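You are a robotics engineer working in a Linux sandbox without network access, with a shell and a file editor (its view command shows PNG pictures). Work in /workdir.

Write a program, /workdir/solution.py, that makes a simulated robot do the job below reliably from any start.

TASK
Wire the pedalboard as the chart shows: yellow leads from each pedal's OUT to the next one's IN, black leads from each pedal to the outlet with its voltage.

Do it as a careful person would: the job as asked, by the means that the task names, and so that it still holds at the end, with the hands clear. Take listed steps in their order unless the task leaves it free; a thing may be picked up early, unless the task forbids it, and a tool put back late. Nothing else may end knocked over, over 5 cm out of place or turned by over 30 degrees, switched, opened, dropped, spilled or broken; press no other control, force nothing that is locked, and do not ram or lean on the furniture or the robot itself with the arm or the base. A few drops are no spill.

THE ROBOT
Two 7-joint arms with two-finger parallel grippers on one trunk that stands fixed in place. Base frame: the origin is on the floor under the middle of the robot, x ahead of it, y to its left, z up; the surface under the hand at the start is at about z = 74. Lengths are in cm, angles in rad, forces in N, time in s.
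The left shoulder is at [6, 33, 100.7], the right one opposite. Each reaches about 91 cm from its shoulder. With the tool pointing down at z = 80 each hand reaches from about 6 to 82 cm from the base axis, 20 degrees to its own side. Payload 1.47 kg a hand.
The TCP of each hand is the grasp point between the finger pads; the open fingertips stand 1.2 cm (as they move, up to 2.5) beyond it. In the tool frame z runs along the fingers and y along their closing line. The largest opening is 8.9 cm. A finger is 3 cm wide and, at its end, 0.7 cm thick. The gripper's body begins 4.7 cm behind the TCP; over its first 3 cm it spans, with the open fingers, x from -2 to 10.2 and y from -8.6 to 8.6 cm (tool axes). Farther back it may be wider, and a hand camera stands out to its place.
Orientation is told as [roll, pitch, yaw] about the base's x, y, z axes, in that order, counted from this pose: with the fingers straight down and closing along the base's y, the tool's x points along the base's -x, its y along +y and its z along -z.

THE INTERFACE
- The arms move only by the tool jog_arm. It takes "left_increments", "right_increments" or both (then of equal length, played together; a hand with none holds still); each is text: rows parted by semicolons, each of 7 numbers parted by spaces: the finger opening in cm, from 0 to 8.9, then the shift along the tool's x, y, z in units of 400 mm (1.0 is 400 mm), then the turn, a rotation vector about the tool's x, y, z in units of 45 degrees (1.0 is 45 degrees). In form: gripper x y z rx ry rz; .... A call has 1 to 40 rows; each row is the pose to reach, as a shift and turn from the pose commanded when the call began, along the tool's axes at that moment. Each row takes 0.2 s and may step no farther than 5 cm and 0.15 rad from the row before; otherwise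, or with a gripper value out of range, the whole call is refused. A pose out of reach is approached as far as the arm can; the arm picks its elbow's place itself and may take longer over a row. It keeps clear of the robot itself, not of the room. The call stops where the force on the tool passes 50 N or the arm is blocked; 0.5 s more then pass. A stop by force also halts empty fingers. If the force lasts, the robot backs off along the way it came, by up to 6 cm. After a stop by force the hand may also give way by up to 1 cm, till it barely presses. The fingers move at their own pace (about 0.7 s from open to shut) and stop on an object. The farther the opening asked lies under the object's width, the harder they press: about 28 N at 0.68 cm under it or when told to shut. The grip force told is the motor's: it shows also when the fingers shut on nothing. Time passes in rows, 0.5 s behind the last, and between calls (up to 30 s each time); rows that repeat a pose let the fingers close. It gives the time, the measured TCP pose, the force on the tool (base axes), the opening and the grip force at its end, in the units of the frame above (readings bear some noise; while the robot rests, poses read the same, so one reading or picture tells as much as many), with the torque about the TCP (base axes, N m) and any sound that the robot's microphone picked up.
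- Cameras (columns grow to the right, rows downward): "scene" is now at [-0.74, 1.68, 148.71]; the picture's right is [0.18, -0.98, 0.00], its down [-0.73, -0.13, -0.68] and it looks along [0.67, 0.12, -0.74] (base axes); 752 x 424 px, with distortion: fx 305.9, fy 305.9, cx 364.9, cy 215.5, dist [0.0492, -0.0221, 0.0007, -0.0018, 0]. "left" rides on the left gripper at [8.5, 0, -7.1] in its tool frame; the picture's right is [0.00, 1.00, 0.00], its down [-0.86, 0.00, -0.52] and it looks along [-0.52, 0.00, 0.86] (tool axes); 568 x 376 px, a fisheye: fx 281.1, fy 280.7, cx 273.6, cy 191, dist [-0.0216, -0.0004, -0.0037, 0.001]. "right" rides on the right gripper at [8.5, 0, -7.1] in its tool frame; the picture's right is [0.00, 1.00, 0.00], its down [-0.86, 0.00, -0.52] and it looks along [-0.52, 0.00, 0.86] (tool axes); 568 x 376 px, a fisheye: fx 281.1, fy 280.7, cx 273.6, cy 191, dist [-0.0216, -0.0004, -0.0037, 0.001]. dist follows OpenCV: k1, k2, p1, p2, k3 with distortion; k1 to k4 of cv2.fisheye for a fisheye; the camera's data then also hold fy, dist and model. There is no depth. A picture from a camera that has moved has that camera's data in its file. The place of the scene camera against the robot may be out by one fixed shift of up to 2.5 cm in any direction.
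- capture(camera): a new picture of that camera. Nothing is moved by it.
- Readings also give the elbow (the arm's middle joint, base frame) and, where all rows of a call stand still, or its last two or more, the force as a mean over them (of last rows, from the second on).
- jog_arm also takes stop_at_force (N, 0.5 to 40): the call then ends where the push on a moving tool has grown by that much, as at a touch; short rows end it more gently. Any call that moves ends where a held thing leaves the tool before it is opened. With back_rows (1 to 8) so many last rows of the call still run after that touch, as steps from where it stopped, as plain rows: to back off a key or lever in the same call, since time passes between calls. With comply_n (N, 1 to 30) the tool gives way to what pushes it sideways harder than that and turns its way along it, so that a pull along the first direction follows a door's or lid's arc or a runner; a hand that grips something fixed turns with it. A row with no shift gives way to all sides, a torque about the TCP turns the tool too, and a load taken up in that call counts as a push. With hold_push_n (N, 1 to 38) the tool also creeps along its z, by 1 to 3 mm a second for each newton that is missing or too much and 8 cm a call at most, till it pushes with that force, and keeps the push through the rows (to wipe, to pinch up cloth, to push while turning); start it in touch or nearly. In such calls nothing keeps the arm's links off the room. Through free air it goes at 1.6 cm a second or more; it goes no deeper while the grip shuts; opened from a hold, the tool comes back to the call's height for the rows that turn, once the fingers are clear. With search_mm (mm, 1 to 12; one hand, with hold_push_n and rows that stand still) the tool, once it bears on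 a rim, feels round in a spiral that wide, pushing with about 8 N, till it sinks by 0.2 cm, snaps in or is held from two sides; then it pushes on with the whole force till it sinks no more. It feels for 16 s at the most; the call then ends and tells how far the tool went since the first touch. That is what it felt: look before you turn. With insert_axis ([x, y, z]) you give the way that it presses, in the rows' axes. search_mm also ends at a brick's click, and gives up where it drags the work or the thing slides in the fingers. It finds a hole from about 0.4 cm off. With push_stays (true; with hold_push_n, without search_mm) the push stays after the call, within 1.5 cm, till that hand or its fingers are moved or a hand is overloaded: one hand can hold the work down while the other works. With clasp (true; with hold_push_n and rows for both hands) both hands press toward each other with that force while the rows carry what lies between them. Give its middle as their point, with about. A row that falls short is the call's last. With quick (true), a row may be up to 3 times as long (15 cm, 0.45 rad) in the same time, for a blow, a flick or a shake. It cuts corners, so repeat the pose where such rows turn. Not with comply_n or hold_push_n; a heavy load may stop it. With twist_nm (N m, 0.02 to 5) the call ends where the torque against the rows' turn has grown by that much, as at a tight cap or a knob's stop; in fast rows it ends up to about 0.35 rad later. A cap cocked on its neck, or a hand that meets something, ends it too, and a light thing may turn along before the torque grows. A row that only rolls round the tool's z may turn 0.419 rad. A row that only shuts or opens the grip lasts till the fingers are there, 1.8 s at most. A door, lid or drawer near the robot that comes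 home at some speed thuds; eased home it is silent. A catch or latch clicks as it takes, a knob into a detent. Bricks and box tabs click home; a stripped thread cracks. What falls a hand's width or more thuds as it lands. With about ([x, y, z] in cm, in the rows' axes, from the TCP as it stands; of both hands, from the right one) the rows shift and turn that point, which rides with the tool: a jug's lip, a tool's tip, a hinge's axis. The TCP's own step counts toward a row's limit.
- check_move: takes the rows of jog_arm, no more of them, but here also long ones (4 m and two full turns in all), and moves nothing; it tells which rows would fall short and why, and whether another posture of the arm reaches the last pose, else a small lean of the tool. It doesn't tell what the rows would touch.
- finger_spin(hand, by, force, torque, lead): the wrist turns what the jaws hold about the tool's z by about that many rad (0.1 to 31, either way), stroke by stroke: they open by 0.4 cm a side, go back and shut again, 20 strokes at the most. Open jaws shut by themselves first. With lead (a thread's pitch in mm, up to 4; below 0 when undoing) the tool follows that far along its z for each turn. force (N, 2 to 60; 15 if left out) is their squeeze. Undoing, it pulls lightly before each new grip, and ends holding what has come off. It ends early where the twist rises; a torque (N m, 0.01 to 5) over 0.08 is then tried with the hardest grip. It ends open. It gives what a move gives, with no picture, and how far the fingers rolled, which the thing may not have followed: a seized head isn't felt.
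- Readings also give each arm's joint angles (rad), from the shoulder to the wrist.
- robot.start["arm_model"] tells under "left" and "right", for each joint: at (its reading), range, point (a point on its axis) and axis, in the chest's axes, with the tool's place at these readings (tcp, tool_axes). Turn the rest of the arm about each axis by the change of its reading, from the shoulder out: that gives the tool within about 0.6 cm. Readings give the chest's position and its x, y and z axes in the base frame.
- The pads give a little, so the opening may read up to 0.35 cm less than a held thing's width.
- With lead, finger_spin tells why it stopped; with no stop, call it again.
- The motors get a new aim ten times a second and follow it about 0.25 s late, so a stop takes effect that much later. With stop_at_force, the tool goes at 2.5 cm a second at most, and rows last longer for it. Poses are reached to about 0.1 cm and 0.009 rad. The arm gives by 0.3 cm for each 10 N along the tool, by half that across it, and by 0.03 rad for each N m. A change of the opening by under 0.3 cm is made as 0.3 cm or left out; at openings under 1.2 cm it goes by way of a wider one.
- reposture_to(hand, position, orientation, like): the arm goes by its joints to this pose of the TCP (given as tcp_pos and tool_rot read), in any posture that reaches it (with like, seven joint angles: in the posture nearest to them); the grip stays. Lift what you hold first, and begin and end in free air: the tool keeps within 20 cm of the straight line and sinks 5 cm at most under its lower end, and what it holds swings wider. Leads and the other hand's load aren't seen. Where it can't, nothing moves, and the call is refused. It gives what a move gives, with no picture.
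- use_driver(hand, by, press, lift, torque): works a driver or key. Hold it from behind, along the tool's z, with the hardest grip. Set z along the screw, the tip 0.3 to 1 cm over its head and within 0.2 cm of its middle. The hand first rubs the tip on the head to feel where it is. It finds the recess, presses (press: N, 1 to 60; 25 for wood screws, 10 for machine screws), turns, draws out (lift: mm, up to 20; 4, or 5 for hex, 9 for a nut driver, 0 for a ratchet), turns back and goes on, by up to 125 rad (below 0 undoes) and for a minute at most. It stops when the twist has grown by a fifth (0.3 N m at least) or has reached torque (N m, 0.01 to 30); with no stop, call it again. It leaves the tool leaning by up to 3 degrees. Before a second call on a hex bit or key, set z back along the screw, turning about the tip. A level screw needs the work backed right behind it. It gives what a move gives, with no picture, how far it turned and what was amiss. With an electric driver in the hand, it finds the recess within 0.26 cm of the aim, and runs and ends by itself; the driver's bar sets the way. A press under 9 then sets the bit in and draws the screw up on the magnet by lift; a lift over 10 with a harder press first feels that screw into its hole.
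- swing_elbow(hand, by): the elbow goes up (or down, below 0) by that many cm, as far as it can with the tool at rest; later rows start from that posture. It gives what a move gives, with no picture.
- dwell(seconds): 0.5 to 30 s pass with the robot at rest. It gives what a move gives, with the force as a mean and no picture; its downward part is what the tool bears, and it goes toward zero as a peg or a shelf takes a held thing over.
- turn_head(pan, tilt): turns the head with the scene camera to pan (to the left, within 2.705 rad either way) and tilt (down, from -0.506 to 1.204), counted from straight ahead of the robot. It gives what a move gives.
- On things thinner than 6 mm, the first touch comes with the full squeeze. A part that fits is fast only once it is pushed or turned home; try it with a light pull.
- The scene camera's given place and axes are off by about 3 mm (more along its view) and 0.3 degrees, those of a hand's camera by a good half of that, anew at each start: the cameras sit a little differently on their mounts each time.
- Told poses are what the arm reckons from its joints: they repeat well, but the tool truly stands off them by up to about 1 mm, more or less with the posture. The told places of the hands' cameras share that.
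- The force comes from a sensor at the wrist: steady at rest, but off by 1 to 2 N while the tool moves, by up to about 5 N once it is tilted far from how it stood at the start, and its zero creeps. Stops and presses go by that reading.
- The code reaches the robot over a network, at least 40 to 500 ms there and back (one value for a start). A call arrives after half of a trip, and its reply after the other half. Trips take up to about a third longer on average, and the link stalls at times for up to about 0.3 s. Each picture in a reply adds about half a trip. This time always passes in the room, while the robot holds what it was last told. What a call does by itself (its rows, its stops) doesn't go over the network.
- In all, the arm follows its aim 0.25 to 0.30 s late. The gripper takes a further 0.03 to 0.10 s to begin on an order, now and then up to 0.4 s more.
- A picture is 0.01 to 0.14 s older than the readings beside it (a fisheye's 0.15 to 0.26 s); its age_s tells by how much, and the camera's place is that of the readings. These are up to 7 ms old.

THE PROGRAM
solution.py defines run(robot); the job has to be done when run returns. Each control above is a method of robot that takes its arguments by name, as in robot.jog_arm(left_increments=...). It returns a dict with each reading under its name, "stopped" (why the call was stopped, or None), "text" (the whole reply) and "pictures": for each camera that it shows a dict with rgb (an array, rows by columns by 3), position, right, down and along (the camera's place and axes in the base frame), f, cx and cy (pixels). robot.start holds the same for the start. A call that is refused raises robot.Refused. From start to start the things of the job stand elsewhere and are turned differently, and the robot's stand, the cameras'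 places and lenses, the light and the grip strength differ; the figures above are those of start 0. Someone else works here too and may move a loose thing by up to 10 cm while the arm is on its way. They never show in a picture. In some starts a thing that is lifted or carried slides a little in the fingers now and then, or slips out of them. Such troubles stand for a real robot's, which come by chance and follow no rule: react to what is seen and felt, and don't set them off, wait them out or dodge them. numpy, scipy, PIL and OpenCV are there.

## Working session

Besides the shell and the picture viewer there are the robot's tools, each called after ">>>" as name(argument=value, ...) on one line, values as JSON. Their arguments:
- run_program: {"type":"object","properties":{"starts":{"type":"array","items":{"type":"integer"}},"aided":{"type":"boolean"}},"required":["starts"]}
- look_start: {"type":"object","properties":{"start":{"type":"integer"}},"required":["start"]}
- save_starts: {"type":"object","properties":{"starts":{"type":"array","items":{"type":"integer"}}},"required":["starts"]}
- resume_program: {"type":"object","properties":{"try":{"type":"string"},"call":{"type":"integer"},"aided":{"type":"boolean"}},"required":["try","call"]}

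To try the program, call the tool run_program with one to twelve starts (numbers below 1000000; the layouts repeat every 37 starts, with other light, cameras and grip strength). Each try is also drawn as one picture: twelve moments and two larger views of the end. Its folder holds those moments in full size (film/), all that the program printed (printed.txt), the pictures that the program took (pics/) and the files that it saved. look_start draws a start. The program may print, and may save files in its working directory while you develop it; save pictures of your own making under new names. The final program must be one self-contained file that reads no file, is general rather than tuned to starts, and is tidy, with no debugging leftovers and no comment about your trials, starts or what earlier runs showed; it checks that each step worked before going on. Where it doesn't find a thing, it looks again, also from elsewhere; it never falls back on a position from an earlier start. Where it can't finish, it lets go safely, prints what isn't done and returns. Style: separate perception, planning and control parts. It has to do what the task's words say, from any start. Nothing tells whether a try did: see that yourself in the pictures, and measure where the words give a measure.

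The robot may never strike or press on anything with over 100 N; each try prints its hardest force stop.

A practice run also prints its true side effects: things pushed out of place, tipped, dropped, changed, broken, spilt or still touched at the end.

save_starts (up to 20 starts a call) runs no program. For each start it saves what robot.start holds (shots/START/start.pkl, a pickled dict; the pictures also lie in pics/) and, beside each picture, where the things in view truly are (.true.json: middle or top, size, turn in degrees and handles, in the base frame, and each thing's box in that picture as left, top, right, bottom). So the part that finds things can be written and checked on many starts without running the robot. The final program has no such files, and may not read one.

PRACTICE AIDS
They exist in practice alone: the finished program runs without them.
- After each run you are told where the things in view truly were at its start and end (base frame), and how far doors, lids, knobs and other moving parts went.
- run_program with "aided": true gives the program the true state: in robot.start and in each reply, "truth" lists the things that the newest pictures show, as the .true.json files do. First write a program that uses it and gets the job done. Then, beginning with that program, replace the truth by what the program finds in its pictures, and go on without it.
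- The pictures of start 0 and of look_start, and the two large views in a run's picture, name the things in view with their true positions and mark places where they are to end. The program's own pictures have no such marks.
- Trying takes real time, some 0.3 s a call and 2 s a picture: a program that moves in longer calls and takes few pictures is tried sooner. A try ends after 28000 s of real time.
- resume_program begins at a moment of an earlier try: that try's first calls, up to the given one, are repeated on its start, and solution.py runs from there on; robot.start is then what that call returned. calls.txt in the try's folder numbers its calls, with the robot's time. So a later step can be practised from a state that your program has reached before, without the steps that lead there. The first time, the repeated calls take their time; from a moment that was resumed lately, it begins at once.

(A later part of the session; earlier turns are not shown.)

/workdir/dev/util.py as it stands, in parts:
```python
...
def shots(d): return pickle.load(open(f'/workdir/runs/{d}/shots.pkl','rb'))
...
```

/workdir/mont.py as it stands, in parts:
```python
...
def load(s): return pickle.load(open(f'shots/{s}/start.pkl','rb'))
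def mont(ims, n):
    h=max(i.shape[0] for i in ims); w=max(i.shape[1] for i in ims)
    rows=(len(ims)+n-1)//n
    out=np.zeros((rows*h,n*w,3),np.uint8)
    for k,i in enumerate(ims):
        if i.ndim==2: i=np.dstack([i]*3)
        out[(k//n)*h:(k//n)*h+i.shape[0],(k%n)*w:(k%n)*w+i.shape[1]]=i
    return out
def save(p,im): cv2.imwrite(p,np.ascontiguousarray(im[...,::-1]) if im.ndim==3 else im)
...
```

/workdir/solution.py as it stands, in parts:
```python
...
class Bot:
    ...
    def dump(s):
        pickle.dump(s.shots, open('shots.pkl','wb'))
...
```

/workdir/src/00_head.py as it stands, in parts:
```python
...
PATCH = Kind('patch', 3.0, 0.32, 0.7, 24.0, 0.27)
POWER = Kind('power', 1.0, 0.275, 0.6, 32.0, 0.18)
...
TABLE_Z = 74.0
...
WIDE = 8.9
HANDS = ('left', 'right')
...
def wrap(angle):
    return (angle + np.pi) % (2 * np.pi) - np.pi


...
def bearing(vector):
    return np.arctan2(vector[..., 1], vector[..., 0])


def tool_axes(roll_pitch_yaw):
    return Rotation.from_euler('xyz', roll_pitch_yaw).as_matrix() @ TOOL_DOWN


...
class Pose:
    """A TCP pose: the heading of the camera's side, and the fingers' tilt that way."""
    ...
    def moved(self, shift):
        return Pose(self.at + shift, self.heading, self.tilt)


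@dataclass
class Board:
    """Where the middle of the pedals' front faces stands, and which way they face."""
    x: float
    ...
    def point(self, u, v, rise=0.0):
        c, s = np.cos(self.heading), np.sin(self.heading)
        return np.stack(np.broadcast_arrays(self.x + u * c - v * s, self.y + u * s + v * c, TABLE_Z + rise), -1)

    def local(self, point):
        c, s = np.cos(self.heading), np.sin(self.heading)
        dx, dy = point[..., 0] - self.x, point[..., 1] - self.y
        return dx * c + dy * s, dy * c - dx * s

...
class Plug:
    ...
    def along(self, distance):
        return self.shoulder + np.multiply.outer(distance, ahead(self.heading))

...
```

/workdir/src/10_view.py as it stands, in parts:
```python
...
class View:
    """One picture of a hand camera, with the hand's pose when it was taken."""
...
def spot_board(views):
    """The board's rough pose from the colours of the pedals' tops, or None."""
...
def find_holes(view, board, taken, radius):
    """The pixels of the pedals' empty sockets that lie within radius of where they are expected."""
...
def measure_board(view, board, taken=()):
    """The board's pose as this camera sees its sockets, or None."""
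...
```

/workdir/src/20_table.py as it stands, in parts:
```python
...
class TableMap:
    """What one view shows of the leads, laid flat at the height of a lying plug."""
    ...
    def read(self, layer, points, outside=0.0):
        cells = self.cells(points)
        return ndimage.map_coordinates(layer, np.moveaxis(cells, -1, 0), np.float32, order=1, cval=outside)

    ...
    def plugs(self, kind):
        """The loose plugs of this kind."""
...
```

```bash
cd /workdir; cat src/10_view.py; cat src/20_table.py
```

```text
# ------------------------------------------------------------------ perception


def box_corners(xs, ys, zs):
    return np.array(list(itertools.product(xs, ys, zs)), float)


def box_edges(corners, count=12):
    """Points on all lines between the corners, as a fisheye bends them."""
    share = np.linspace(0, 1, count)[:, None]
    return np.concatenate([a + share * (b - a) for a, b in itertools.combinations(corners, 2)])


class View:
    """One picture of a hand camera, with the hand's pose when it was taken."""

    def __init__(self, picture, tcp, axes, gap):
        self.rgb = np.asarray(picture['rgb'], np.float32)
        self.tcp, self.axes, self.gap = tcp, axes, gap
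        self.position = np.array(picture['position'], float)
        u, _, vt = np.linalg.svd(np.array([picture['right'], picture['down'], picture['along']], float).T)
        self.rotation = u @ vt
        self.focal = np.array([picture['f'], picture.get('fy', picture['f'])])
        self.centre = np.array([picture['cx'], picture['cy']])
        self.dist = np.array(picture['dist'], float)

    def _lens(self, theta):
        k, t2 = self.dist, theta * theta
        return 1 + t2 * (k[0] + t2 * (k[1] + t2 * (k[2] + t2 * k[3])))

    def project(self, points):
        q = (points - self.position) @ self.rotation
        off = np.hypot(q[..., 0], q[..., 1]) + 1e-9
        theta = np.minimum(np.arctan2(off, q[..., 2]), 1.5)
        return q[..., :2] * (theta * self._lens(theta) / off)[..., None] * self.focal + self.centre

    def rays(self, pixels):
        m = (pixels - self.centre) / self.focal
        off = np.hypot(m[..., 0], m[..., 1]) + 1e-9
        theta = off
        for _ in range(5):
            theta = off / self._lens(theta)
        return np.concatenate([m * (np.sin(theta) / off)[..., None], np.cos(theta)[..., None]], -1) @ self.rotation.T

    def flatten(self, points, z):
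        """Where these points seem to lie on the level plane at z."""
        way = points - self.position
        return self.position + way * ((z - self.position[2]) / way[..., 2])[..., None]

    def sample(self, points, image=None):
        pixels = self.project(points).astype(np.float32)
        return cv2.remap(self.rgb if image is None else image, pixels[..., 0], pixels[..., 1], cv2.INTER_LINEAR)

    def open_pixels(self):
        """The part of the picture inside the lens's circle that the gripper leaves free."""
        rows, columns = np.indices(self.rgb.shape[:2])
        free = (np.hypot(columns - self.centre[0], rows - self.centre[1]) < 1.0 * self.focal[0]).astype(np.uint8)
        half = self.gap / 2
        tip = FINGER_REACH - 1.3 * (max(self.gap - 3.0, 0.0) / (WIDE - 3.0)) ** 2
        parts = [box_corners((-2, 2.8), (-6, 6), (-7, -4.7))]
        for side in (-1, 1):
            parts.append(box_corners((-PAD_HALF, PAD_HALF), (side * half, side * (half + 1.3)), (tip - 4.2, tip)))
            parts.append(np.concatenate([
                box_corners((-1.3, 1.3), (side * half, side * (half + 1.9)), (tip - 3.9,)),
                box_corners((-1.3, 1.3), (side * half * 0.5, side * (half * 0.8 + 4.8)), (tip - 6.3, -6))]))
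        for corners in parts:
            pixels = self.project(self.tcp + box_edges(corners, 4) @ self.axes.T)
            cv2.fillConvexPoly(free, cv2.convexHull(np.round(pixels).astype(np.int32)), 0)
        return cv2.erode(free, np.ones((11, 11), np.uint8), borderValue=0).astype(np.float32)


def level_grid(x0, x1, y0, y1, z, scale):
    xs, ys = np.arange(x0, x1, 1 / scale), np.arange(y0, y1, 1 / scale)
    return np.stack(np.broadcast_arrays(xs[:, None], ys[None, :], z), -1)


def spot_board(views):
    """The board's rough pose from the colours of the pedals' tops, or None."""
    scale = 2
    grid = level_grid(35, 105, -50, 70, TABLE_Z + PEDAL_RISE, scale)
    cases = np.zeros((len(PEDALS), *grid.shape[:2]), np.float32)
    for view in views:
        hue, saturation, value = cv2.split(cv2.cvtColor(view.sample(grid) / 255, cv2.COLOR_RGB2HSV))
        for case, pedal, spread, least in zip(cases, PEDALS, (12, 30, 18, 25), (0.62, 0.35, 0.62, 0.35)):
            case[(abs((hue - pedal[3] + 180) % 360 - 180) < spread) & (saturation > least) & (value > 0.12)] = 1
    cases = [cv2.blur(case, (9 * scale + 1, 12 * scale + 1)) for case in cases]
    best, board = 1.2, None
    for heading in np.radians(np.arange(-30, 31, 1.5)):
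        total = 0
        for case, pedal in zip(cases, PEDALS):
            dx, dy, _ = Board(0, 0, heading).point(5.5, pedal[2]) * scale
            total = total + cv2.warpAffine(case, np.float32([[1, 0, -dy], [0, 1, -dx]]), case.shape[::-1])
        total = cv2.GaussianBlur(total, (0, 0), 1.5)
        cell = np.unravel_index(total.argmax(), total.shape)
        if total[cell] > best:
            best, board = total[cell], Board(*grid[cell][:2], heading)
    return board


def find_holes(view, board, taken, radius):
    """The pixels of the pedals' empty sockets that lie within radius of where they are expected."""
    scale = 20
    steps = np.arange(-(radius + 1) * scale, (radius + 1) * scale + 1) / scale
    off = np.hypot(*np.meshgrid(steps, steps))
    ring = np.hypot(*np.meshgrid(*[np.arange(-16, 17) / scale] * 2))
    inner, outer = ring < 0.3, (ring > 0.5) & (ring < 0.8)
    kernel = outer / outer.sum() - inner / inner.sum()
    free = view.open_pixels()
    holes = []
    for name, v in SOCKETS.items():
        way = board.socket(name) - view.position
        distance = np.linalg.norm(way)
        if name.startswith('POWER') or name in taken or way @ ahead(board.heading) < 0.4 * distance or distance > 34:
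            continue
        face = board.point(0.0, v - steps[None, :], SOCKET_RISE - steps[:, None])
        if view.sample(face, free)[off < 1].min() < 1:
            continue
        patch = view.sample(face)
        colour = np.median(patch[off < 1], 0)
        darkness = cv2.filter2D(patch[..., colour.argmax()] / max(colour.max(), 1), -1, kernel) * (off < radius)
        row, column = np.unravel_index(darkness.argmax(), darkness.shape)
        if darkness.max() > 0.25:
            near = np.hypot(*np.meshgrid(steps - steps[column], steps - steps[row])) < 0.4
            weight = np.maximum(darkness - 0.7 * darkness.max(), 0) * near
            holes.append((v, view.project(np.tensordot(weight, face, 2) / weight.sum())))
    return holes


def measure_board(view, board, taken=()):
    """The board's pose as this camera sees its sockets, or None."""
    rise = SOCKET_RISE
    for radius in (1.4, 0.6):
        lifted = view
        holes = find_holes(lifted, board, taken, radius)
        if len(holes) < 3:
            return None
        places, pixels = (np.array(part) for part in zip(*holes))
        guess = board

        def misses(q):
            seen = view.project(Board(*q[:3]).point(0.0, places, q[3])) - pixels
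            return np.r_[seen.ravel(), (q[3] - SOCKET_RISE) * 0.3, (q[2] - guess.heading) * 2]

        fit = least_squares(misses, [board.x, board.y, board.heading, rise], loss='cauchy', f_scale=0.5,
                            x_scale=[1, 1, 0.05, 1])
        board, rise = Board(*fit.x[:3]), fit.x[3]
    good = np.linalg.norm(fit.fun[:-2].reshape(-1, 2), axis=1) < 1.0
    if good.sum() < 3 or np.ptp(places[good]) < 9 or abs(rise - SOCKET_RISE) > 0.9:
        return None
    return board


def disc(radius):
    size = 2 * int(round(radius)) + 1
    return cv2.getStructuringElement(cv2.MORPH_ELLIPSE, (size, size))


class TableMap:
    """What one view shows of the leads, laid flat at the height of a lying plug."""
    SCALE = 8
    Z = TABLE_Z + 0.55

    def __init__(self, view, board):
        self.view, self.board = view, board
        span = min(1.25 * (view.position[2] - TABLE_Z), 45)
        corners = board.point(np.array([-38, -38, 22, 22]), np.array([-60, 60, -60, 60]))
        low = np.maximum(corners.min(0), view.position - span)
        high = np.minimum(corners.max(0), view.position + span)
        self.grid = level_grid(low[0], high[0], low[1], high[1], self.Z, self.SCALE)
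        self.origin = self.grid[0, 0]
        self.rgb = view.sample(self.grid)
        self.seen = (view.sample(self.grid, view.open_pixels()) > 0.99) & ~self._behind_board()
        self._classify()

    def cells(self, points):
        return (points[..., :2] - self.origin[:2]) * self.SCALE

    def read(self, layer, points, outside=0.0):
        cells = self.cells(points)
        return ndimage.map_coordinates(layer, np.moveaxis(cells, -1, 0), np.float32, order=1, cval=outside)

    def _behind_board(self):
        corners = box_corners((-0.6, BOARD_DEPTH + 0.3), (-BOARD_HALF - 0.2, BOARD_HALF + 0.2), (1.0, PEDAL_RISE + 0.3))
        flat = self.view.flatten(self.board.point(*corners.T), self.Z)
        hidden = np.zeros(self.grid.shape[:2], np.uint8)
        cv2.fillConvexPoly(hidden, cv2.convexHull(np.round(self.cells(flat)[:, ::-1]).astype(np.int32)), 1)
        return hidden > 0

    def _classify(self):
        """Split the picture into table top, yellow, black and bare metal, each from 0 to 1."""
        red, green, blue = cv2.split(self.rgb)
        u, v = self.board.local(self.grid)
        sure = self.seen & (u > -24) & (abs(v) < 40)
        shade = np.median(self.rgb[sure], 0) if sure.sum() > 500 else np.array([100.0, 135.0, 165.0])
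        tint = cv2.GaussianBlur((blue - red) / (blue + red + 20), (0, 0), 1.5)
        blank = self.seen & (tint > 0.4 * (shade[2] - shade[0]) / (shade[2] + shade[0] + 20))
        blank = cv2.morphologyEx(blank.astype(np.uint8), cv2.MORPH_OPEN, disc(3))
        self.blank = blank > 0

        light = cv2.GaussianBlur(np.minimum(blue, 1.5 * shade[2]), (0, 0), 1.0)
        light = cv2.morphologyEx(np.where(self.blank, light, 0), cv2.MORPH_CLOSE, disc(1.7 * self.SCALE))
        near = cv2.dilate(light, disc(self.SCALE))
        light = cv2.blur(np.where(light > 0, light, np.where(near > 0, near, shade[2])).astype(np.float32), (5, 5))
        light = np.maximum(light, 0.35 * shade[2])
        self.yellow = np.clip(((red + green) / 2 - blue) / light / 0.55 + 0.15, 0, 1) * self.seen
        self.solid = np.clip((0.72 - blue / light) / 0.32, 0, 1) * self.seen
        self.black = self.solid * np.clip(1 - 2 * self.yellow, 0, 1) * np.clip((0.8 - red / light) / 0.2, 0, 1)
        ratio = shade[0] / shade[2]
        grey = (red - ratio * blue) / ((1 - ratio) * light)
        self.metal = np.clip(np.minimum(grey / 0.6, (red / light - 0.9 * ratio) / 0.25), 0, 1) * self.seen
        self.metal *= np.clip(1.4 - 2 * self.yellow, 0, 1)

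    def _plug_score(self, kind, shoulders, headings):
        """How well a plug of this kind fits at each of these places, at most 1."""
        way, side = ahead(headings), ahead(headings + np.pi / 2)

        def mean(layer, alongs, acrosses):
            spots = np.array(list(itertools.product(alongs, acrosses)))
            points = (shoulders[..., None, :] + spots[:, :1] * way[..., None, :] + spots[:, 1:] * side[..., None, :])
            return self.read(layer, points).mean(-1)

        colour = self.yellow if kind is PATCH else self.black
        body = (-0.45, -1.0, -1.6, -2.25)
        barrel = mean(colour, body, (-kind.radius + 0.2, 0, kind.radius - 0.2))
        beside = mean(colour, body, (-kind.radius - 0.3, kind.radius + 0.3))
        pins = np.linspace(0.3, kind.pin - 0.25, 5 if kind is PATCH else 3)
        pin = mean(self.metal, pins, (-0.1, 0.1)) - 0.5 * mean(self.metal, pins, (-0.65, 0.65))
        boot = mean(self.black, (-3.1, -3.4), (-0.08, 0.08)) - 0.6 * mean(self.black, (-3.3, -3.6), (-0.7, 0.7))
        front = mean(colour, (0.45, 0.7), (-0.45, 0, 0.45))
        fit = 0.3 * barrel - 0.2 * beside + 0.45 * np.minimum(pin / 0.7, 1) + 0.25 * boot - 0.15 * front
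        return fit - 1.5 * np.maximum(0.75 - barrel, 0)

    def plugs(self, kind):
        """The loose plugs of this kind."""
        colour = self.yellow if kind is PATCH else self.black
        kernel = disc(0.75 * kind.radius * self.SCALE).astype(np.float32)
        thick = cv2.filter2D(colour, -1, kernel / kernel.sum()) > 0.7
        thick &= cv2.blur(self.blank.astype(np.float32), (6 * self.SCALE,) * 2) > 0.2
        middles = self.grid[::2, ::2][thick[::2, ::2]]
        if not len(middles):
            return []
        headings = np.radians(np.arange(0, 360, 10.0))
        shoulders = middles[:, None] + ahead(headings) * BARREL / 2
        scores = self._plug_score(kind, shoulders, np.broadcast_to(headings, shoulders.shape[:2]))
        turns, scores = scores.argmax(1), scores.max(1)
        found = []
        while scores.max() > 0.4:
            best = scores.argmax()
            plug = self._refine(kind, shoulders[best, turns[best]], headings[turns[best]])
            scores[np.linalg.norm(middles - middles[best], axis=1) < 1.0] = 0
            if plug.score > 0.55 and all(np.linalg.norm(plug.middle - p.middle) > 1.0 for p in found):
                found.append(plug)
        return found

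    def _refine(self, kind, shoulder, heading):
        middle = shoulder - ahead(heading) * BARREL / 2
        moves = box_corners(*[np.arange(-2, 3)] * 3)
        for step in (0.16, 0.07):
            middles = middle + moves * [step, step, 0]
            headings = heading + moves[:, 2] * step / 2
            scores = self._plug_score(kind, middles + ahead(headings) * BARREL / 2, headings)
            weight = np.exp((scores - scores.max()) / 0.012)
            middle, heading = weight @ middles / weight.sum(), weight @ headings / weight.sum()
        middle = self.view.flatten(middle, TABLE_Z + kind.radius)
        return Plug(kind, middle + ahead(heading) * BARREL / 2, wrap(heading), scores.max(),
                    np.linalg.norm(middle - self.view.position))
```

```bash
cd /workdir; cat dev/util.py dev/t_plug.py dev/base.py dev/e5.py mont.py
```

```text
import sys,pickle,glob,json,time,types
sys.path.insert(0,'/workdir')
from mont import mont,save
for f in sorted(glob.glob('/workdir/src/*.py')): exec(compile(open(f).read(),f,'exec'))
np.set_printoptions(precision=2,suppress=True,linewidth=200)
def mkview(p):
    st=p['state']; h=p['cam']
    return View(p,np.array(st[h+'_tcp_pos']),tool_axes(st[h+'_tool_rot']),st[h+'_finger_gap'])
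def shots(d): return pickle.load(open(f'/workdir/runs/{d}/shots.pkl','rb'))
def truth(s):
    th={}
    for c in ['scene','left','right']:
        for t in json.load(open(f'/workdir/shots/{s%37}/pics/000_{c}.true.json'))['things']: th[(t['name'],tuple(t['centre']))]=t
    return list(th.values())
def show(m,layers=False):
    im=m.rgb.copy(); im[~m.seen]*=0.4
    if layers: im=np.dstack([np.maximum(m.yellow,m.metal),np.maximum(np.maximum(m.yellow,m.metal),0.15*m.blank),np.maximum(m.black,m.metal)])*255
    return np.ascontiguousarray(im.astype(np.uint8))
def pt(m,p): return tuple(int(round(v)) for v in m.cells(np.asarray(p))[::-1])
def drawplug(im,m,p,col=(255,0,0)):
    s=ahead(p.heading+np.pi/2)*(p.kind.radius+0.3)
    cv2.polylines(im,[np.array([pt(m,q) for q in (p.along(-2.6)+s,p.shoulder+s,p.along(p.kind.pin+0.5),p.shoulder-s,p.along(-2.6)-s)])],True,col,1)
def up(im): return np.ascontiguousarray(im[::-1,::-1])
exec(open('/workdir/dev/util.py').read())
ims=[]
for s in range(12):
    sh=shots(f'006_start{s}'); V=[mkview(p) if p['cam']!='scene' else None for p in sh]
    b=spot_board(V[:2]); bs=[measure_board(V[i],b) for i in (5,6)]; b=bs[0]
    T=[t for t in truth(s) if 'plug' in t['name']]
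    line=f'{s} '
    for i in (0,1,3,4):
        t0=time.time(); m=TableMap(V[i],b); t1=time.time(); P=m.plugs(PATCH)+m.plugs(POWER); t2=time.time()
        E=[]
        for p in P:
            c=p.along((p.kind.pin-3.6)/2); d=[c[:2]-t['centre'][:2] for t in T]; d=min(d,key=np.linalg.norm)
            if np.linalg.norm(d)<2: E.append(d@ahead(p.heading)[:2])
        line+=f"| {len(P)} min {min([p.score for p in P]):.2f} al {np.mean(E or [0]):.2f} "
        if s in (int(a) for a in sys.argv[1:]) and i in (1,4):
            for lay in (0,1):
                im=show(m,lay)
                for p in P: drawplug(im,m,p)
                ims.append(up(im)[60:460])
    print(line,'%.2f %.2f'%(t1-t0,t2-t1))
save('/workdir/v/a.png',mont(ims,2))
import pickle, time
import cv2
import numpy as np
from scipy.spatial.transform import Rotation as Rot

R0 = np.diag([-1.0, 1.0, -1.0])
def rot_of(rpy): return Rot.from_euler('xyz', rpy).as_matrix() @ R0
def aim(yaw=0, pitch=0, roll=0): return rot_of([roll, pitch, yaw])

np.set_printoptions(precision=2,suppress=True)
def log(*a):
    print(*a,file=open('log.txt','a'))
class Bot:
    def __init__(s, robot):
        s.r = robot; s.last = dict(robot.start); s.grip = {h: min(8.9, robot.start[h+'_finger_gap']) for h in ('left','right')}
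        s.shots=[]
    def note(s, rep):
        s.last.update(rep); return rep
    def pose(s, h): return np.array(s.last[h+'_tcp_pos'], float), rot_of(s.last[h+'_tool_rot'])
    def rows(s, h, way, grip=None, step=3.0, astep=0.12):
        p0, r0 = s.pose(h)
        g = s.grip[h] if grip is None else grip
        s.grip[h] = g
        out=[]; p, r = p0, r0
        for q, m in way:
            q=np.array(q,float)
            if m is None: m=r
            rv = Rot.from_matrix(r.T@m).as_rotvec()
            n = int(max(1, np.ceil(np.linalg.norm(q-p)/step), np.ceil(np.linalg.norm(rv)/astep)))
            for k in range(1,n+1):
                pk = p+(q-p)*k/n; rk = r@Rot.from_rotvec(rv*k/n).as_matrix()
                d = r0.T@(pk-p0)/40; w = Rot.from_matrix(r0.T@rk).as_rotvec()/(np.pi/4)
                out.append(f'{g:.2f} '+' '.join(f'{v:.6f}' for v in (*d,*w)))
            p, r = q, m
        return out
    def go(s, h, way, grip=None, step=3.0, astep=0.12, hold=0, **kw):
        rows = s.rows(h, way, grip, step, astep)
        rows += [rows[-1]]*hold
        t=time.time()
        rep = s.note(s.r.jog_arm(**{h+'_increments': '; '.join(rows)}, **kw))
        log('go',h,len(rows),'t',rep['t'],rep[h+'_tcp_pos'],rep[h+'_tool_rot'],'F',rep[h+'_force'],rep.get(h+'_mean force'),'gap',rep[h+'_finger_gap'],(rep['stopped'] or '')[:60],[l for l in rep['text'].split(chr(10)) if 'heard' in l or 'went since' in l],'real %.1f'%(time.time()-t))
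        return rep
    def shot(s, cam, tag=''):
        rep = s.note(s.r.capture(camera=cam))
        p = dict(rep['pictures'][cam]); p['tag']=tag; p['cam']=cam
        p['state']={k:v for k,v in s.last.items() if k not in('pictures','arm_model')}
        s.shots.append(p)
        return p
    def dump(s):
        pickle.dump(s.shots, open('shots.pkl','wb'))
def tool_for(phi, tilt):
    return aim(phi+np.pi, tilt)
def pick(b,h,sh,phi,rad,tilt=0.1):
    d=np.array([np.cos(phi),np.sin(phi),0]); R=tool_for(phi,tilt)
    pad=sh-2.0*d; lift=0.06+1.2*np.sin(tilt)
    tcp=np.array([pad[0],pad[1],74+lift])+d*(rad-lift)*np.tan(tilt)-2.5*R[:,2]
    b.go(h,[(tcp+[0,0,1.5],R)],grip=2.6,step=4)
    b.go(h,[(tcp,R)],grip=2.6,step=1)
    b.go(h,[(tcp,R)],grip=0)
    p,Rg=b.pose(h); return Rg.T@(sh-p)
def run(robot):
    b=Bot(robot)
    try:
        h='left'; o=np.array([70.8,13.2,74]); P=lambda u,v,z: o+[u,v,z]
        b.go('right',[([45,-15,100],aim(-0.8,0.3)),([50,-12,88],aim(-1.9,1.3))],step=4.5,astep=0.145)
        b.go(h,[([52,46,88],aim(0.05))],grip=2.6,step=4.5)
        phi=np.radians(-177)
        sh_t=pick(b,h,np.array([52.6,46.25,74.6]),phi,0.6)
        b.shot(h,'shut')
        p,R=b.pose(h)
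        b.go(h,[(p+[0,-2,14],tool_for(-2.4,0.1)),(P(-20,24,40),tool_for(-1.57,0.1))],step=3,astep=0.14,hold=5); b.shot('scene','hang'); b.shot('right','hang'); b.shot(h,'hang')
        b.go(h,[(P(-20,20,30),None),(P(-19,13,20),None),(P(-16,7,12),tool_for(-1.2,0.1))],step=2); b.shot('scene','lay'); b.shot('right','lay')
        R2=tool_for(0,0.1); n=np.array([1.,0,0]); sock=P(0,4.65,4.73)
        at=lambda back,dv=0,dz=0: sock-n*back-R2@sh_t+[0,dv,dz]
        b.go(h,[(at(9),R2)],step=2); b.shot(h,'pre'); b.shot('right','pre'); b.shot('scene','pre')
        for dv,dz in ((0.35,0),(-0.35,0),(0.22,0),(-0.22,0),(0,0.22),(0,-0.22),(0,0)):
            b.go(h,[(at(1.4,dv,dz),R2)],step=2,hold=1)
            b.go(h,[(at(0,dv,dz),R2)],step=0.15,stop_at_force=3)
            log('   OFF',dv,dz,'at',b.pose(h)[0]-at(0))
        for f in (6,6,6,6,6):
            p,R=b.pose(h)
            rep=b.go(h,[(p+n*1.0,R)],step=0.1,stop_at_force=f); log('   push',b.pose(h)[0]-at(0))
            if 'snap' in rep['text']: break
        p,R=b.pose(h); b.go(h,[(p+n*1.0,R)],step=0.2,stop_at_force=30); log('   push',b.pose(h)[0]-at(0))
        b.shot('right','in')
        p,R=b.pose(h); b.go(h,[(p-n*0.8,R)],step=0.08,stop_at_force=3); log('   pull',b.pose(h)[0]-at(0))
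        p,R=b.pose(h); b.go(h,[(p,R)],grip=1.8)
        b.go(h,[(p+[0,0,4],R),(P(-18,14,22),tool_for(0,0.55))],step=3); b.shot(h,'after'); b.shot('scene','after')
    finally:
        b.dump()
import sys, cv2, numpy as np, pickle
def load(s): return pickle.load(open(f'shots/{s}/start.pkl','rb'))
def mont(ims, n):
    h=max(i.shape[0] for i in ims); w=max(i.shape[1] for i in ims)
    rows=(len(ims)+n-1)//n
    out=np.zeros((rows*h,n*w,3),np.uint8)
    for k,i in enumerate(ims):
        if i.ndim==2: i=np.dstack([i]*3)
        out[(k//n)*h:(k//n)*h+i.shape[0],(k%n)*w:(k%n)*w+i.shape[1]]=i
    return out
def save(p,im): cv2.imwrite(p,np.ascontiguousarray(im[...,::-1]) if im.ndim==3 else im)
if __name__=='__main__':
    for g in range(4):
        ims=[]
        for s in range(g*10,min(37,g*10+10)):
            im=load(s)['pictures']['scene']['rgb'][30:330,130:630].copy()
            cv2.putText(im,str(s),(5,20),0,0.7,(255,0,0),2)
            ims.append(im)
        save(f'v/m{g}.png',mont(ims,3))
    s=load(0)
    for c in ['scene','left','right']:
        save(f'v/s0_{c}.png',cv2.resize(s['pictures'][c]['rgb'],None,fx=2.5,fy=2.5,interpolation=cv2.INTER_CUBIC))
```

```bash
cd /workdir; sed -i 's/min(\[p.score for p in P\])/min([p.score for p in P] or [0])/' dev/t_plug.py; time python dev/t_plug.py 1
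```

```text
0 | 8 min 0.70 al -0.04 | 10 min 0.64 al 0.50 | 5 min 0.80 al -0.04 | 6 min 0.76 al 0.50  0.08 0.15
1 | 1 min 0.77 al 0.01 | 5 min 0.56 al 0.04 | 0 min 0.00 al 0.00 | 1 min 0.66 al 0.53  0.10 0.18
2 | 2 min 0.74 al -0.38 | 2 min 0.80 al 0.34 | 2 min 0.77 al -0.27 | 2 min 0.56 al 0.16  0.10 0.18
3 | 7 min 0.75 al 0.17 | 4 min 0.82 al 0.56 | 6 min 0.65 al 0.30 | 4 min 0.75 al 0.67  0.10 0.12
4 | 3 min 0.70 al 0.31 | 4 min 0.58 al 0.08 | 5 min 0.82 al -0.02 | 4 min 0.74 al 0.00  0.10 0.05
5 | 2 min 0.81 al -0.30 | 7 min 0.57 al 0.55 | 2 min 0.87 al -0.14 | 4 min 0.64 al 0.00  0.09 0.14
6 | 5 min 0.70 al -0.26 | 5 min 0.69 al 0.19 | 3 min 0.71 al -0.27 | 4 min 0.58 al 0.17  0.10 0.21
7 | 7 min 0.72 al -0.12 | 2 min 0.78 al 0.50 | 1 min 0.82 al -0.13 | 4 min 0.66 al 0.51  0.10 0.19
8 | 4 min 0.68 al 0.04 | 4 min 0.71 al 0.90 | 3 min 0.56 al 0.24 | 3 min 0.69 al 0.00  0.07 0.05
9 | 4 min 0.63 al 0.03 | 5 min 0.70 al 0.11 | 2 min 0.59 al -0.09 | 7 min 0.71 al 0.03  0.07 0.13
10 | 6 min 0.71 al 0.14 | 8 min 0.56 al 0.40 | 3 min 0.74 al -0.04 | 4 min 0.73 al 0.29  0.06 0.11
11 | 9 min 0.68 al 0.33 | 5 min 0.79 al 0.33 | 0 min 0.00 al 0.00 | 7 min 0.62 al 0.34  0.07 0.13
real	0m13.485s
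user	0m13.225s
sys	0m0.475s
```

View /workdir/v/a.png

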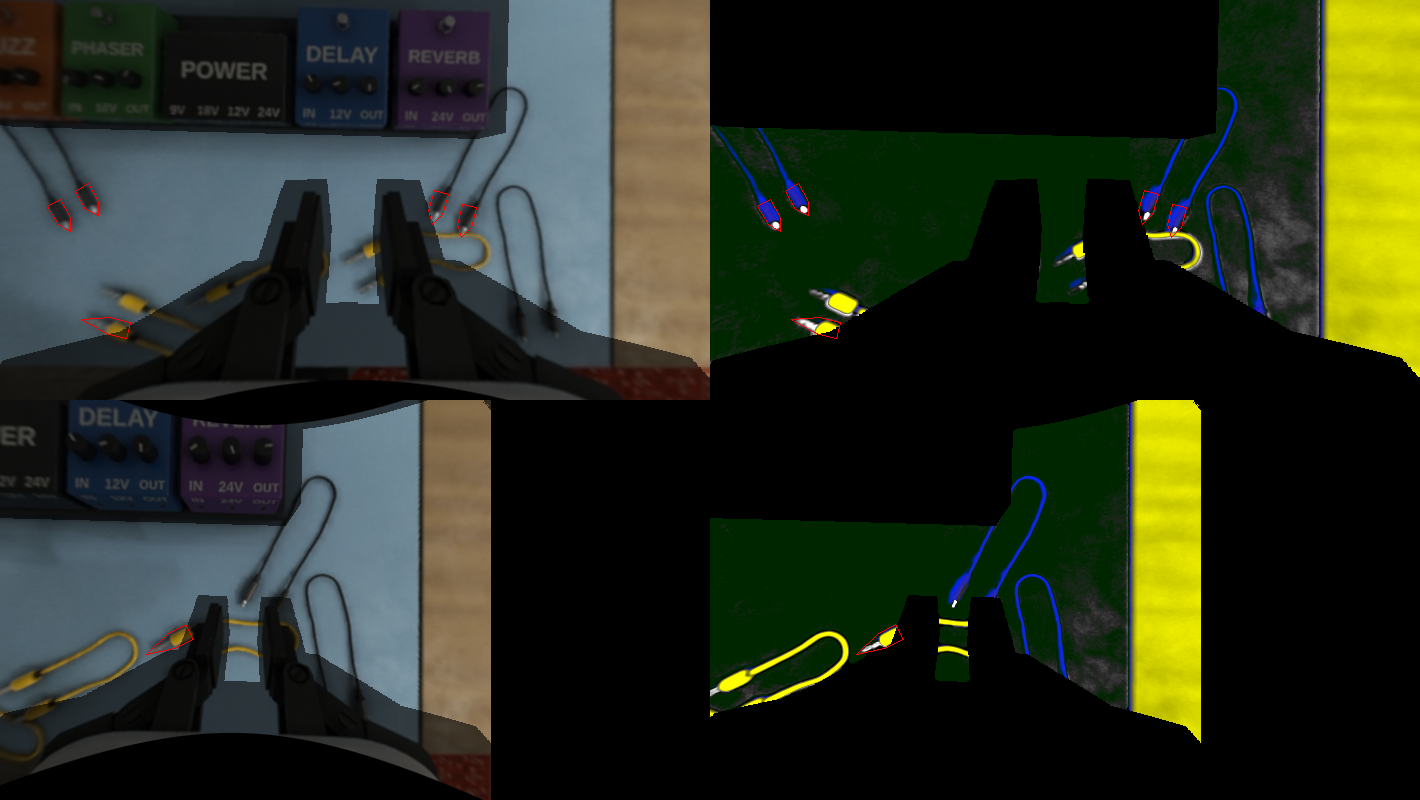

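```bash
cd /workdir; python - <<'E'
exec(open('/workdir/dev/util.py').read())
ims=[]
for d in ('005_start0','007_start0'):
    sh=shots(d); print([(i,p['cam'],p['tag']) for i,p in enumerate(sh)])
sh=shots('005_start0')
for i in (2,4,6,14): ims.append(sh[i]['rgb'])
sh=shots('007_start0')
for i in (0,6): ims.append(sh[i]['rgb'])
save('v/a.png',mont(ims,3))
E
cat runs/005_start0/log.txt 2>/dev/null | cut -c1-220 | tail -22 || tail -22 runs/005_start0/printed.txt | cut -c1-200
```

```text
[(0, 'left', 'above'), (1, 'left', 'down'), (2, 'left', 'shut'), (3, 'right', 'shut'), (4, 'left', 'up'), (5, 'right', 'up'), (6, 'left', 'pre'), (7, 'right', 'pre'), (8, 'left', 'pre2'), (9, 'right', 'pre2'), (10, 'right', 'touch'), (11, 'right', 'in'), (12, 'left', 'in'), (13, 'right', 'rel'), (14, 'left', 'after'), (15, 'right', 'after'), (16, 'scene', '')]
[(0, 'left', 'shut'), (1, 'scene', 'hang'), (2, 'right', 'hang'), (3, 'left', 'hang'), (4, 'scene', 'lay'), (5, 'right', 'lay'), (6, 'left', 'pre'), (7, 'right', 'pre'), (8, 'scene', 'pre'), (9, 'right', 'in'), (10, 'left', 'after'), (11, 'scene', 'after')]
```

View /workdir/v/a.png

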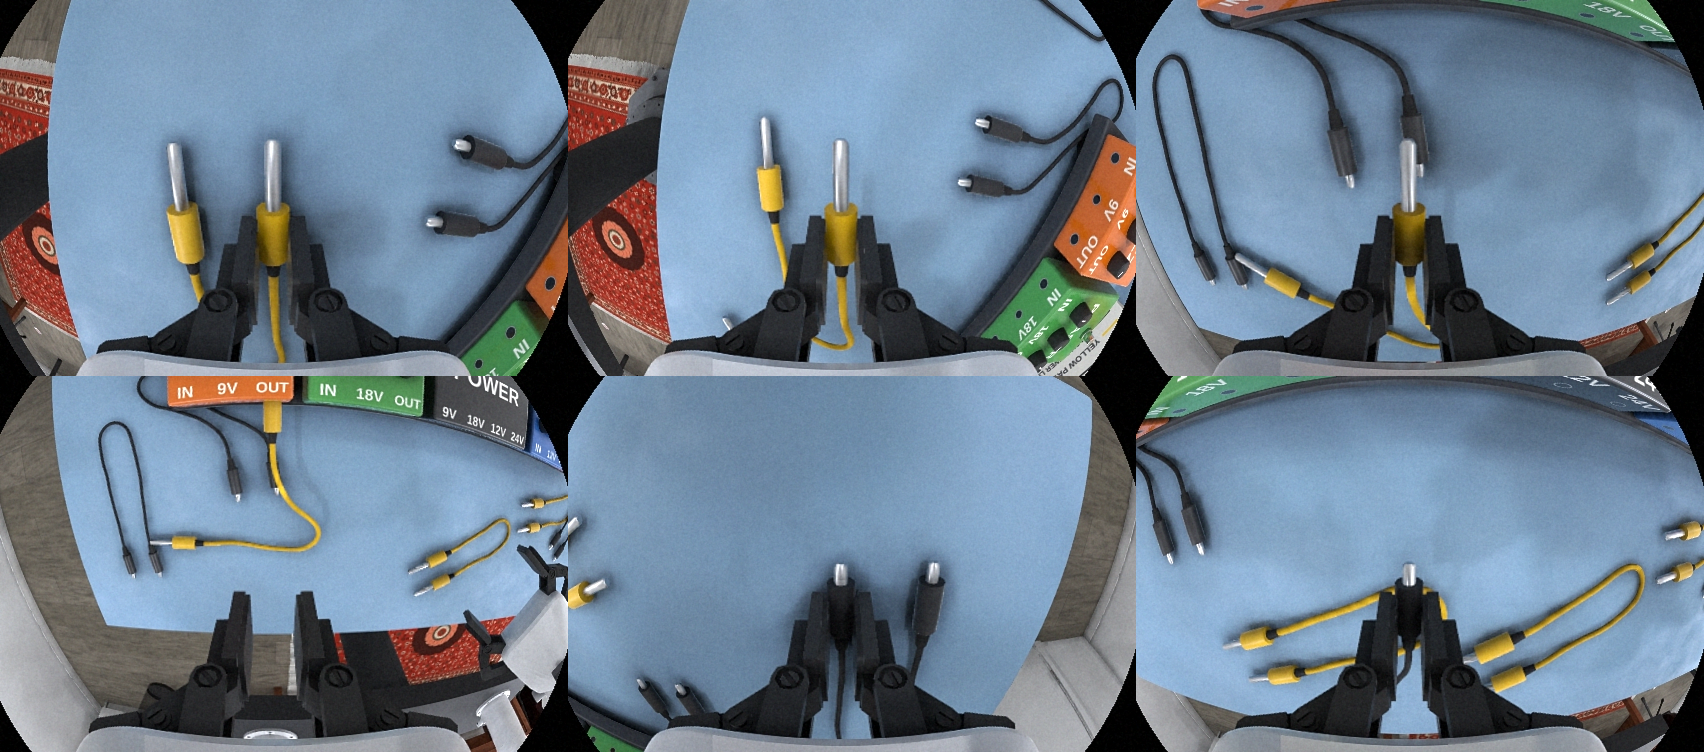

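```bash
cd /workdir; python - <<'E'
exec(open('/workdir/dev/util.py').read())
st=pickle.load(open('shots/0/start.pkl','rb'))
am=st['arm_model']
for h in ('left','right'):
    m=am[h]
    print(h,{k:v for k,v in m.items() if k!='joints'} if isinstance(m,dict) else '')
    for j in (m['joints'] if 'joints' in m else []): print('  ',j)
print([k for k in st if k not in('pictures','arm_model')])
for d in ('005_start0','007_start0','006_start3'):
  for p in shots(d)[::3]:
    s=p['state']
    for h,sy in(('left',33),('right',-33)):
        if h!=p['cam']: continue
        t=np.array(s[h+'_tcp_pos']); R=tool_axes(s[h+'_tool_rot'])
        print(h,'az %.2f head %.2f'%(np.arctan2(t[1]-sy,t[0]-6),bearing(R[:,0])),np.array(s[h+'_joint angles']),np.array(s[h+'_elbow']))
print(shots('007_start0')[0]['state']['text'][:900])
E
```

```text
left {'at': [1.17653, -0.65834, -0.47613, 2.11743, -0.28466, 1.6256, -2.36702], 'range': [[-3.05433, 3.05433], [-2.02458, 2.05949], [-3.05433, 3.05433], [-0.05236, 3.15905], [-3.05433, 3.05433], [-1.65806, 3.10669], [-3.05433, 3.05433]], 'point': [[6.0, 33.0, 0.0], [6.0, 33.0, 0.0], [-0.88, 49.55, 23.18], [2.75, 47.07, 26.03], [28.46, 25.0, 35.29], [28.46, 25.0, 35.29], [33.88, 19.7, 25.58]], 'axis': [[0.0, 0.0, -1.0], [0.9233, 0.3841, 0.0], [0.235, -0.5649, -0.791], [0.6814, 0.6761, -0.2804], [-0.7143, 0.6978, -0.0534], [0.6988, 0.7153, 0.0001], [0.001, -0.0011, 1.0]], 'slides': [False, False, False, False, False, False, False], 'tcp': [33.87, 19.72, 10.6], 'tool_axes': [[-1.0, -0.0008, 0.001], [-0.0008, 1.0, 0.0011], [-0.001, 0.0011, -1.0]]}
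right {'at': [0.4592, -0.07871, 0.07295, 1.89647, 0.00506, 1.32401, -2.61014], 'range': [[-3.05433, 3.05433], [-2.02458, 2.05949], [-3.05433, 3.05433], [-0.05236, 3.15905], [-3.05433, 3.05433], [-1.65806, 3.10669], [-3.05433, 3.05433]], 'point': [[6.0, -33.0, 0.0], [6.0, -33.0, 0.0], [3.94, -34.02, 29.21], [8.45, -31.36, 29.62], [38.7, -13.56, 28.75], [38.7, -13.56, 28.75], [45.26, -9.72, 19.05]], 'axis': [[0.0, 0.0, 1.0], [-0.4432, 0.8964, 0.0], [-0.0704, -0.0348, 0.9969], [-0.5072, 0.8618, -0.0057], [0.8363, 0.4906, -0.2447], [-0.5062, 0.8624, -0.0009], [0.0001, -0.0009, -1.0]], 'slides': [False, False, False, False, False, False, False], 'tcp': [45.26, -9.74, 4.07], 'tool_axes': [[-1.0, 0.0007, -0.0001], [0.0007, 1.0, -0.0009], [0.0001, -0.0009, -1.0]]}
['stopped', 'text', 't', 'left_tcp_pos', 'left_tool_rot', 'left_force', 'left_torque', 'left_finger_gap', 'left_gripper_force', 'left_joint angles', 'left_elbow', 'right_tcp_pos', 'right_tool_rot', 'right_force', 'right_torque', 'right_finger_gap', 'right_gripper_force', 'right_joint angles', 'right_elbow', 'chest position', 'chest axes', 'head pan, tilt']
left az -0.10 head 1.91 [ 0.51  0.28 -0.39  2.06  0.    0.87  2.04] [ 18.19  28.49 127.5 ]
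right az 0.69 head 1.04 [ 0.43  0.53  0.24  1.92  2.25  0.35 -2.6 ] [ 22.8  -23.81 123.53]
left az -0.01 head 0.00 [ 0.02  0.37 -0.02  2.1   0.    0.55  0.01] [ 21.51  32.68 126.09]
right az 0.69 head 1.04 [ 0.43  0.53  0.24  1.92  2.25  0.35 -2.6 ] [ 22.8  -23.81 123.53]
left az -0.01 head 0.00 [ 0.02  0.71 -0.01  1.5   0.01  0.93  0.01] [ 29.09  32.59 119.48]
right az 0.69 head 1.04 [ 0.43  0.53  0.24  1.92  2.25  0.35 -2.6 ] [ 22.8  -23.81 123.53]
left az 0.27 head -3.09 [ 1.95 -0.85 -2.08  1.94 -0.89  1.04 -2.77] [ 19.1   53.3  118.12]
left az 0.09 head -1.57 [ 1.21 -0.19 -1.21  1.61 -0.08  1.6  -1.57] [  9.31  38.2  129.78]
left az -0.28 head 0.00 [ 1.21  0.78 -1.06  1.92  0.87  0.87 -0.27] [ 18.19  13.59 119.69]
right az 0.44 head 1.26 [ 0.18  0.21 -0.14  2.46  1.79  1.19 -2.66] [ 17.19 -31.7  128.2 ]
left az 0.06 head -0.00 [ 0.23 -0.3  -0.3   2.5  -0.13  0.38  0.02] [  2.41  35.39 130.2 ]
left az 0.07 head -0.00 [ 0.48 -0.06 -0.52  2.63  0.27  0.01 -0.32] [  9.81  33.99 130.2 ]
right az 0.50 head 0.21 [ 0.37  0.33  0.21  2.27 -2.52  0.64  2.72] [ 19.1  -26.72 126.69]
taken
```

```bash
cd /workdir; cat > src/40_control.py <<'E'
# --------------------------------------------------------------------- control


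class Arm:
    """One arm with its gripper and its camera."""
    MOST_ROWS, MOST_TURN = 40, 0.14

    def __init__(self, robot, hand):
        self.robot, self.hand = robot, hand
        self.side = 1 if hand == 'left' else -1
        self.shoulder = np.array(robot.start['chest position']) + [6.0, 33.0 * self.side, 0.0]
        self.reading, self.opening = robot.start, WIDE
        self.turn = -np.pi * self.side

    def read(self, name):
        return np.array(self.reading[f'{self.hand}_{name}'], float)

    @property
    def axes(self):
        return tool_axes(self.read('tool_rot'))

    @property
    def pose(self):
        """The measured pose; its heading counts whole turns of the wrist."""
        x = self.axes[:, 0]
        return Pose(self.read('tcp_pos'), self.turn + wrap(bearing(x) - self.turn), np.arcsin(x[2]))

    @property
    def gap(self):
        return float(self.read('finger_gap'))

    def heard(self, sound):
        return any('heard' in line and sound in line for line in self.reading['text'].splitlines())

    def look(self):
        self.reading = self.robot.capture(camera=self.hand)
        view = View(self.reading['pictures'][self.hand], self.read('tcp_pos'), self.axes, self.gap)
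        keep(self)  #DEV
        return view

    def jog(self, poses, **options):
        """Play one row for each pose; True unless the call was stopped."""
        at, axes = self.read('tcp_pos'), self.axes
        rows = []
        for pose in poses:
            shift = axes.T @ (pose.at - at) / 40
            turn = Rotation.from_matrix(axes.T @ pose.axes).as_rotvec() / (np.pi / 4)
            rows.append(' '.join(f'{value:.6f}' for value in (self.opening, *shift, *turn)))
        self.reading = self.robot.jog_arm(**{f'{self.hand}_increments': '; '.join(rows)}, **options)
        at, heading = self.read('tcp_pos'), bearing(self.axes[:, 0])
        self.turn = min(poses, key=lambda p: np.linalg.norm(p.at - at) + 10 * abs(wrap(p.heading - heading))).heading
        told(self, 'jog', len(rows), poses[-1], options)  #DEV
        return not self.reading['stopped']

    def move(self, *waypoints, opening=None, step=4.0, **options):
        """Go through the waypoints in straight lines; True if the last one was reached."""
        self.opening = self.opening if opening is None else opening
        poses, last = [], self.pose
        for goal in waypoints:
            turn = np.hypot(goal.heading - last.heading, goal.tilt - last.tilt)
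            count = int(np.ceil(max(np.linalg.norm(goal.at - last.at) / step, turn / self.MOST_TURN, 1)))
            poses += [last.toward(goal, k / count) for k in range(1, count + 1)]
            last = goal
        for first in range(0, len(poses), self.MOST_ROWS):
            if not self.jog(poses[first:first + self.MOST_ROWS], **options):
                return False
        return self.is_at(last)

    def is_at(self, pose, within=0.5):
        now = self.pose
        return np.linalg.norm(now.at - pose.at) < within and abs(now.heading - pose.heading) < 0.05

    def grip(self, opening):
        self.move(self.pose, opening=opening)

    def travel(self, pose):
        """Take the empty hand to a pose well above the table, with the elbow up and the wrist unwound."""
        azimuth = bearing(pose.at - self.shoulder)
        roll = np.clip(pose.heading - azimuth, -3.0, 3.0)
        like = [-self.side * azimuth, 0.3, 0.0, 2.0, 0.0, 0.7, self.side * roll]
        try:
            self.reading = self.robot.reposture_to(hand=self.hand, position=pose.at.tolist(), like=like,
                                                   orientation=[0.0, pose.tilt, float(wrap(pose.heading + np.pi))])
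        except self.robot.Refused as why:
            log('REFUSED', why)  #DEV
            return self.move(pose)
        self.turn = pose.heading
        told(self, 'travel', 0, pose, {})  #DEV
        return self.is_at(pose)
E
python - <<'E'
import re
s=open('/workdir/src/00_head.py').read()
s=s.replace("""        return Pose(self.at + shift, self.heading, self.tilt)
""","""        return Pose(self.at + shift, self.heading, self.tilt)

    def toward(self, other, share):
        return Pose(*(a + share * (b - a) for a, b in ((self.at, other.at), (self.heading, other.heading),
                                                       (self.tilt, other.tilt))))
""")
open('/workdir/src/00_head.py','w').write(s)
s=open('/workdir/src/10_view.py').read()
s=s.replace("""        lifted = view
        holes = find_holes(lifted, board, taken, radius)""","""        holes = find_holes(view, board, taken, radius)""")
open('/workdir/src/10_view.py','w').write(s)
E
cat > dev/hooks.py <<'E'
import pickle, time, os
np.set_printoptions(precision=2, suppress=True, linewidth=220)
_N = [0]; _T0 = time.time(); _CALLS=[0]
def log(*a):
    a = [f'{x:.2f}' if isinstance(x, (float, np.floating)) else x for x in a]
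    print(*a, file=open('log.txt', 'a'))
def keep(arm):
    _CALLS[0]+=1
    p = dict(arm.reading['pictures'][arm.hand]); p['cam'] = arm.hand
    p['state'] = {k: v for k, v in arm.reading.items() if k not in ('pictures', 'arm_model')}
    pickle.dump(p, open(f'shot{_N[0]:03d}.pkl', 'wb')); log(f'  [shot {_N[0]} call {_CALLS[0]}]'); _N[0] += 1
def told(arm, what, n, goal, options):
    _CALLS[0]+=1
    r = arm.reading; p = arm.pose
    extra = [l[:110] for l in r['text'].splitlines() if 'heard' in l or 'went since' in l]
    log(f'  {_CALLS[0]} {arm.hand[0]} {what}{n} t{r["t"]:.0f} r{time.time()-_T0:.0f}', p.at, 'err', p.at - goal.at, f'h{p.heading:.2f}/{goal.heading:.2f} tilt{p.tilt:.3f}',
        'F', arm.read('force').round(1), 'gap', arm.gap, 'q', arm.read('joint angles').round(1), ','.join(options), (r['stopped'] or '')[:90], *extra)
E
cat > build.py <<'E'
import sys,glob,re
dev='final' not in sys.argv
extra=[a for a in sys.argv[1:] if a.endswith('.py')]
parts=[]
for f in sorted(glob.glob('/workdir/src/*.py')):
    parts.append(open(f).read().strip('\n'))
    if dev and f.endswith('00_head.py'): parts.append(open('/workdir/dev/hooks.py').read())
parts+=[open(f).read() for f in extra]
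s='\n\n\n'.join(parts)+'\n'
if not dev:
    s=''.join(l for l in s.splitlines(True) if '#DEV' not in l).replace('except self.robot.Refused as why:','except self.robot.Refused:')
compile(s,'solution.py','exec')
open('/workdir/solution.py','w').write(s)
E
cat > dev/e6.py <<'E'
def run(robot):
    arms=[Arm(robot,h) for h in HANDS]
    V=[]
    for a,y in zip(arms,(33,-15)):
        a.travel(Pose(np.array([52.,y,100]),0.0,0.55)); V.append(a.look())
    b=spot_board(V); log(b)
    for a in arms:
        a.travel(Pose(b.point(-12.5,a.side*17,17),b.heading,0.8))
        a.move(Pose(b.point(-12.5,a.side*17,10),b.heading,0.8))
        bb=measure_board(a.look(),b); log(bb)
        a.move(Pose(b.point(-12.5,a.side*17,17),b.heading,0.8))
        a.travel(Pose(b.point(-22,a.side*23,25.5),b.heading,0.33))
        v=a.look()
        m=TableMap(v,bb or b); P=m.plugs(PATCH)+m.plugs(POWER)
        for kind in (PATCH,POWER):
            Q=[p for p in P if p.kind is kind and a.side*b.local(p.middle)[1]>0]
            if not Q: continue
            p=min(Q,key=lambda p:p.range)
            az=bearing(p.middle-a.shoulder); h=az+wrap(p.heading-az)
            at=p.along(-2.3); at[2]=TABLE_Z+19
            a.travel(Pose(at,h,0.1)); a.move(Pose(at-[0,0,9.5],h,0.1),opening=2.8); a.look(); a.move(Pose(at,h,0.1),opening=WIDE)
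        a.travel(Pose(np.array([36.,a.side*52,104]),a.side*0.5,0.2))
E
python build.py dev/e6.py
```

```text
(no output)
```

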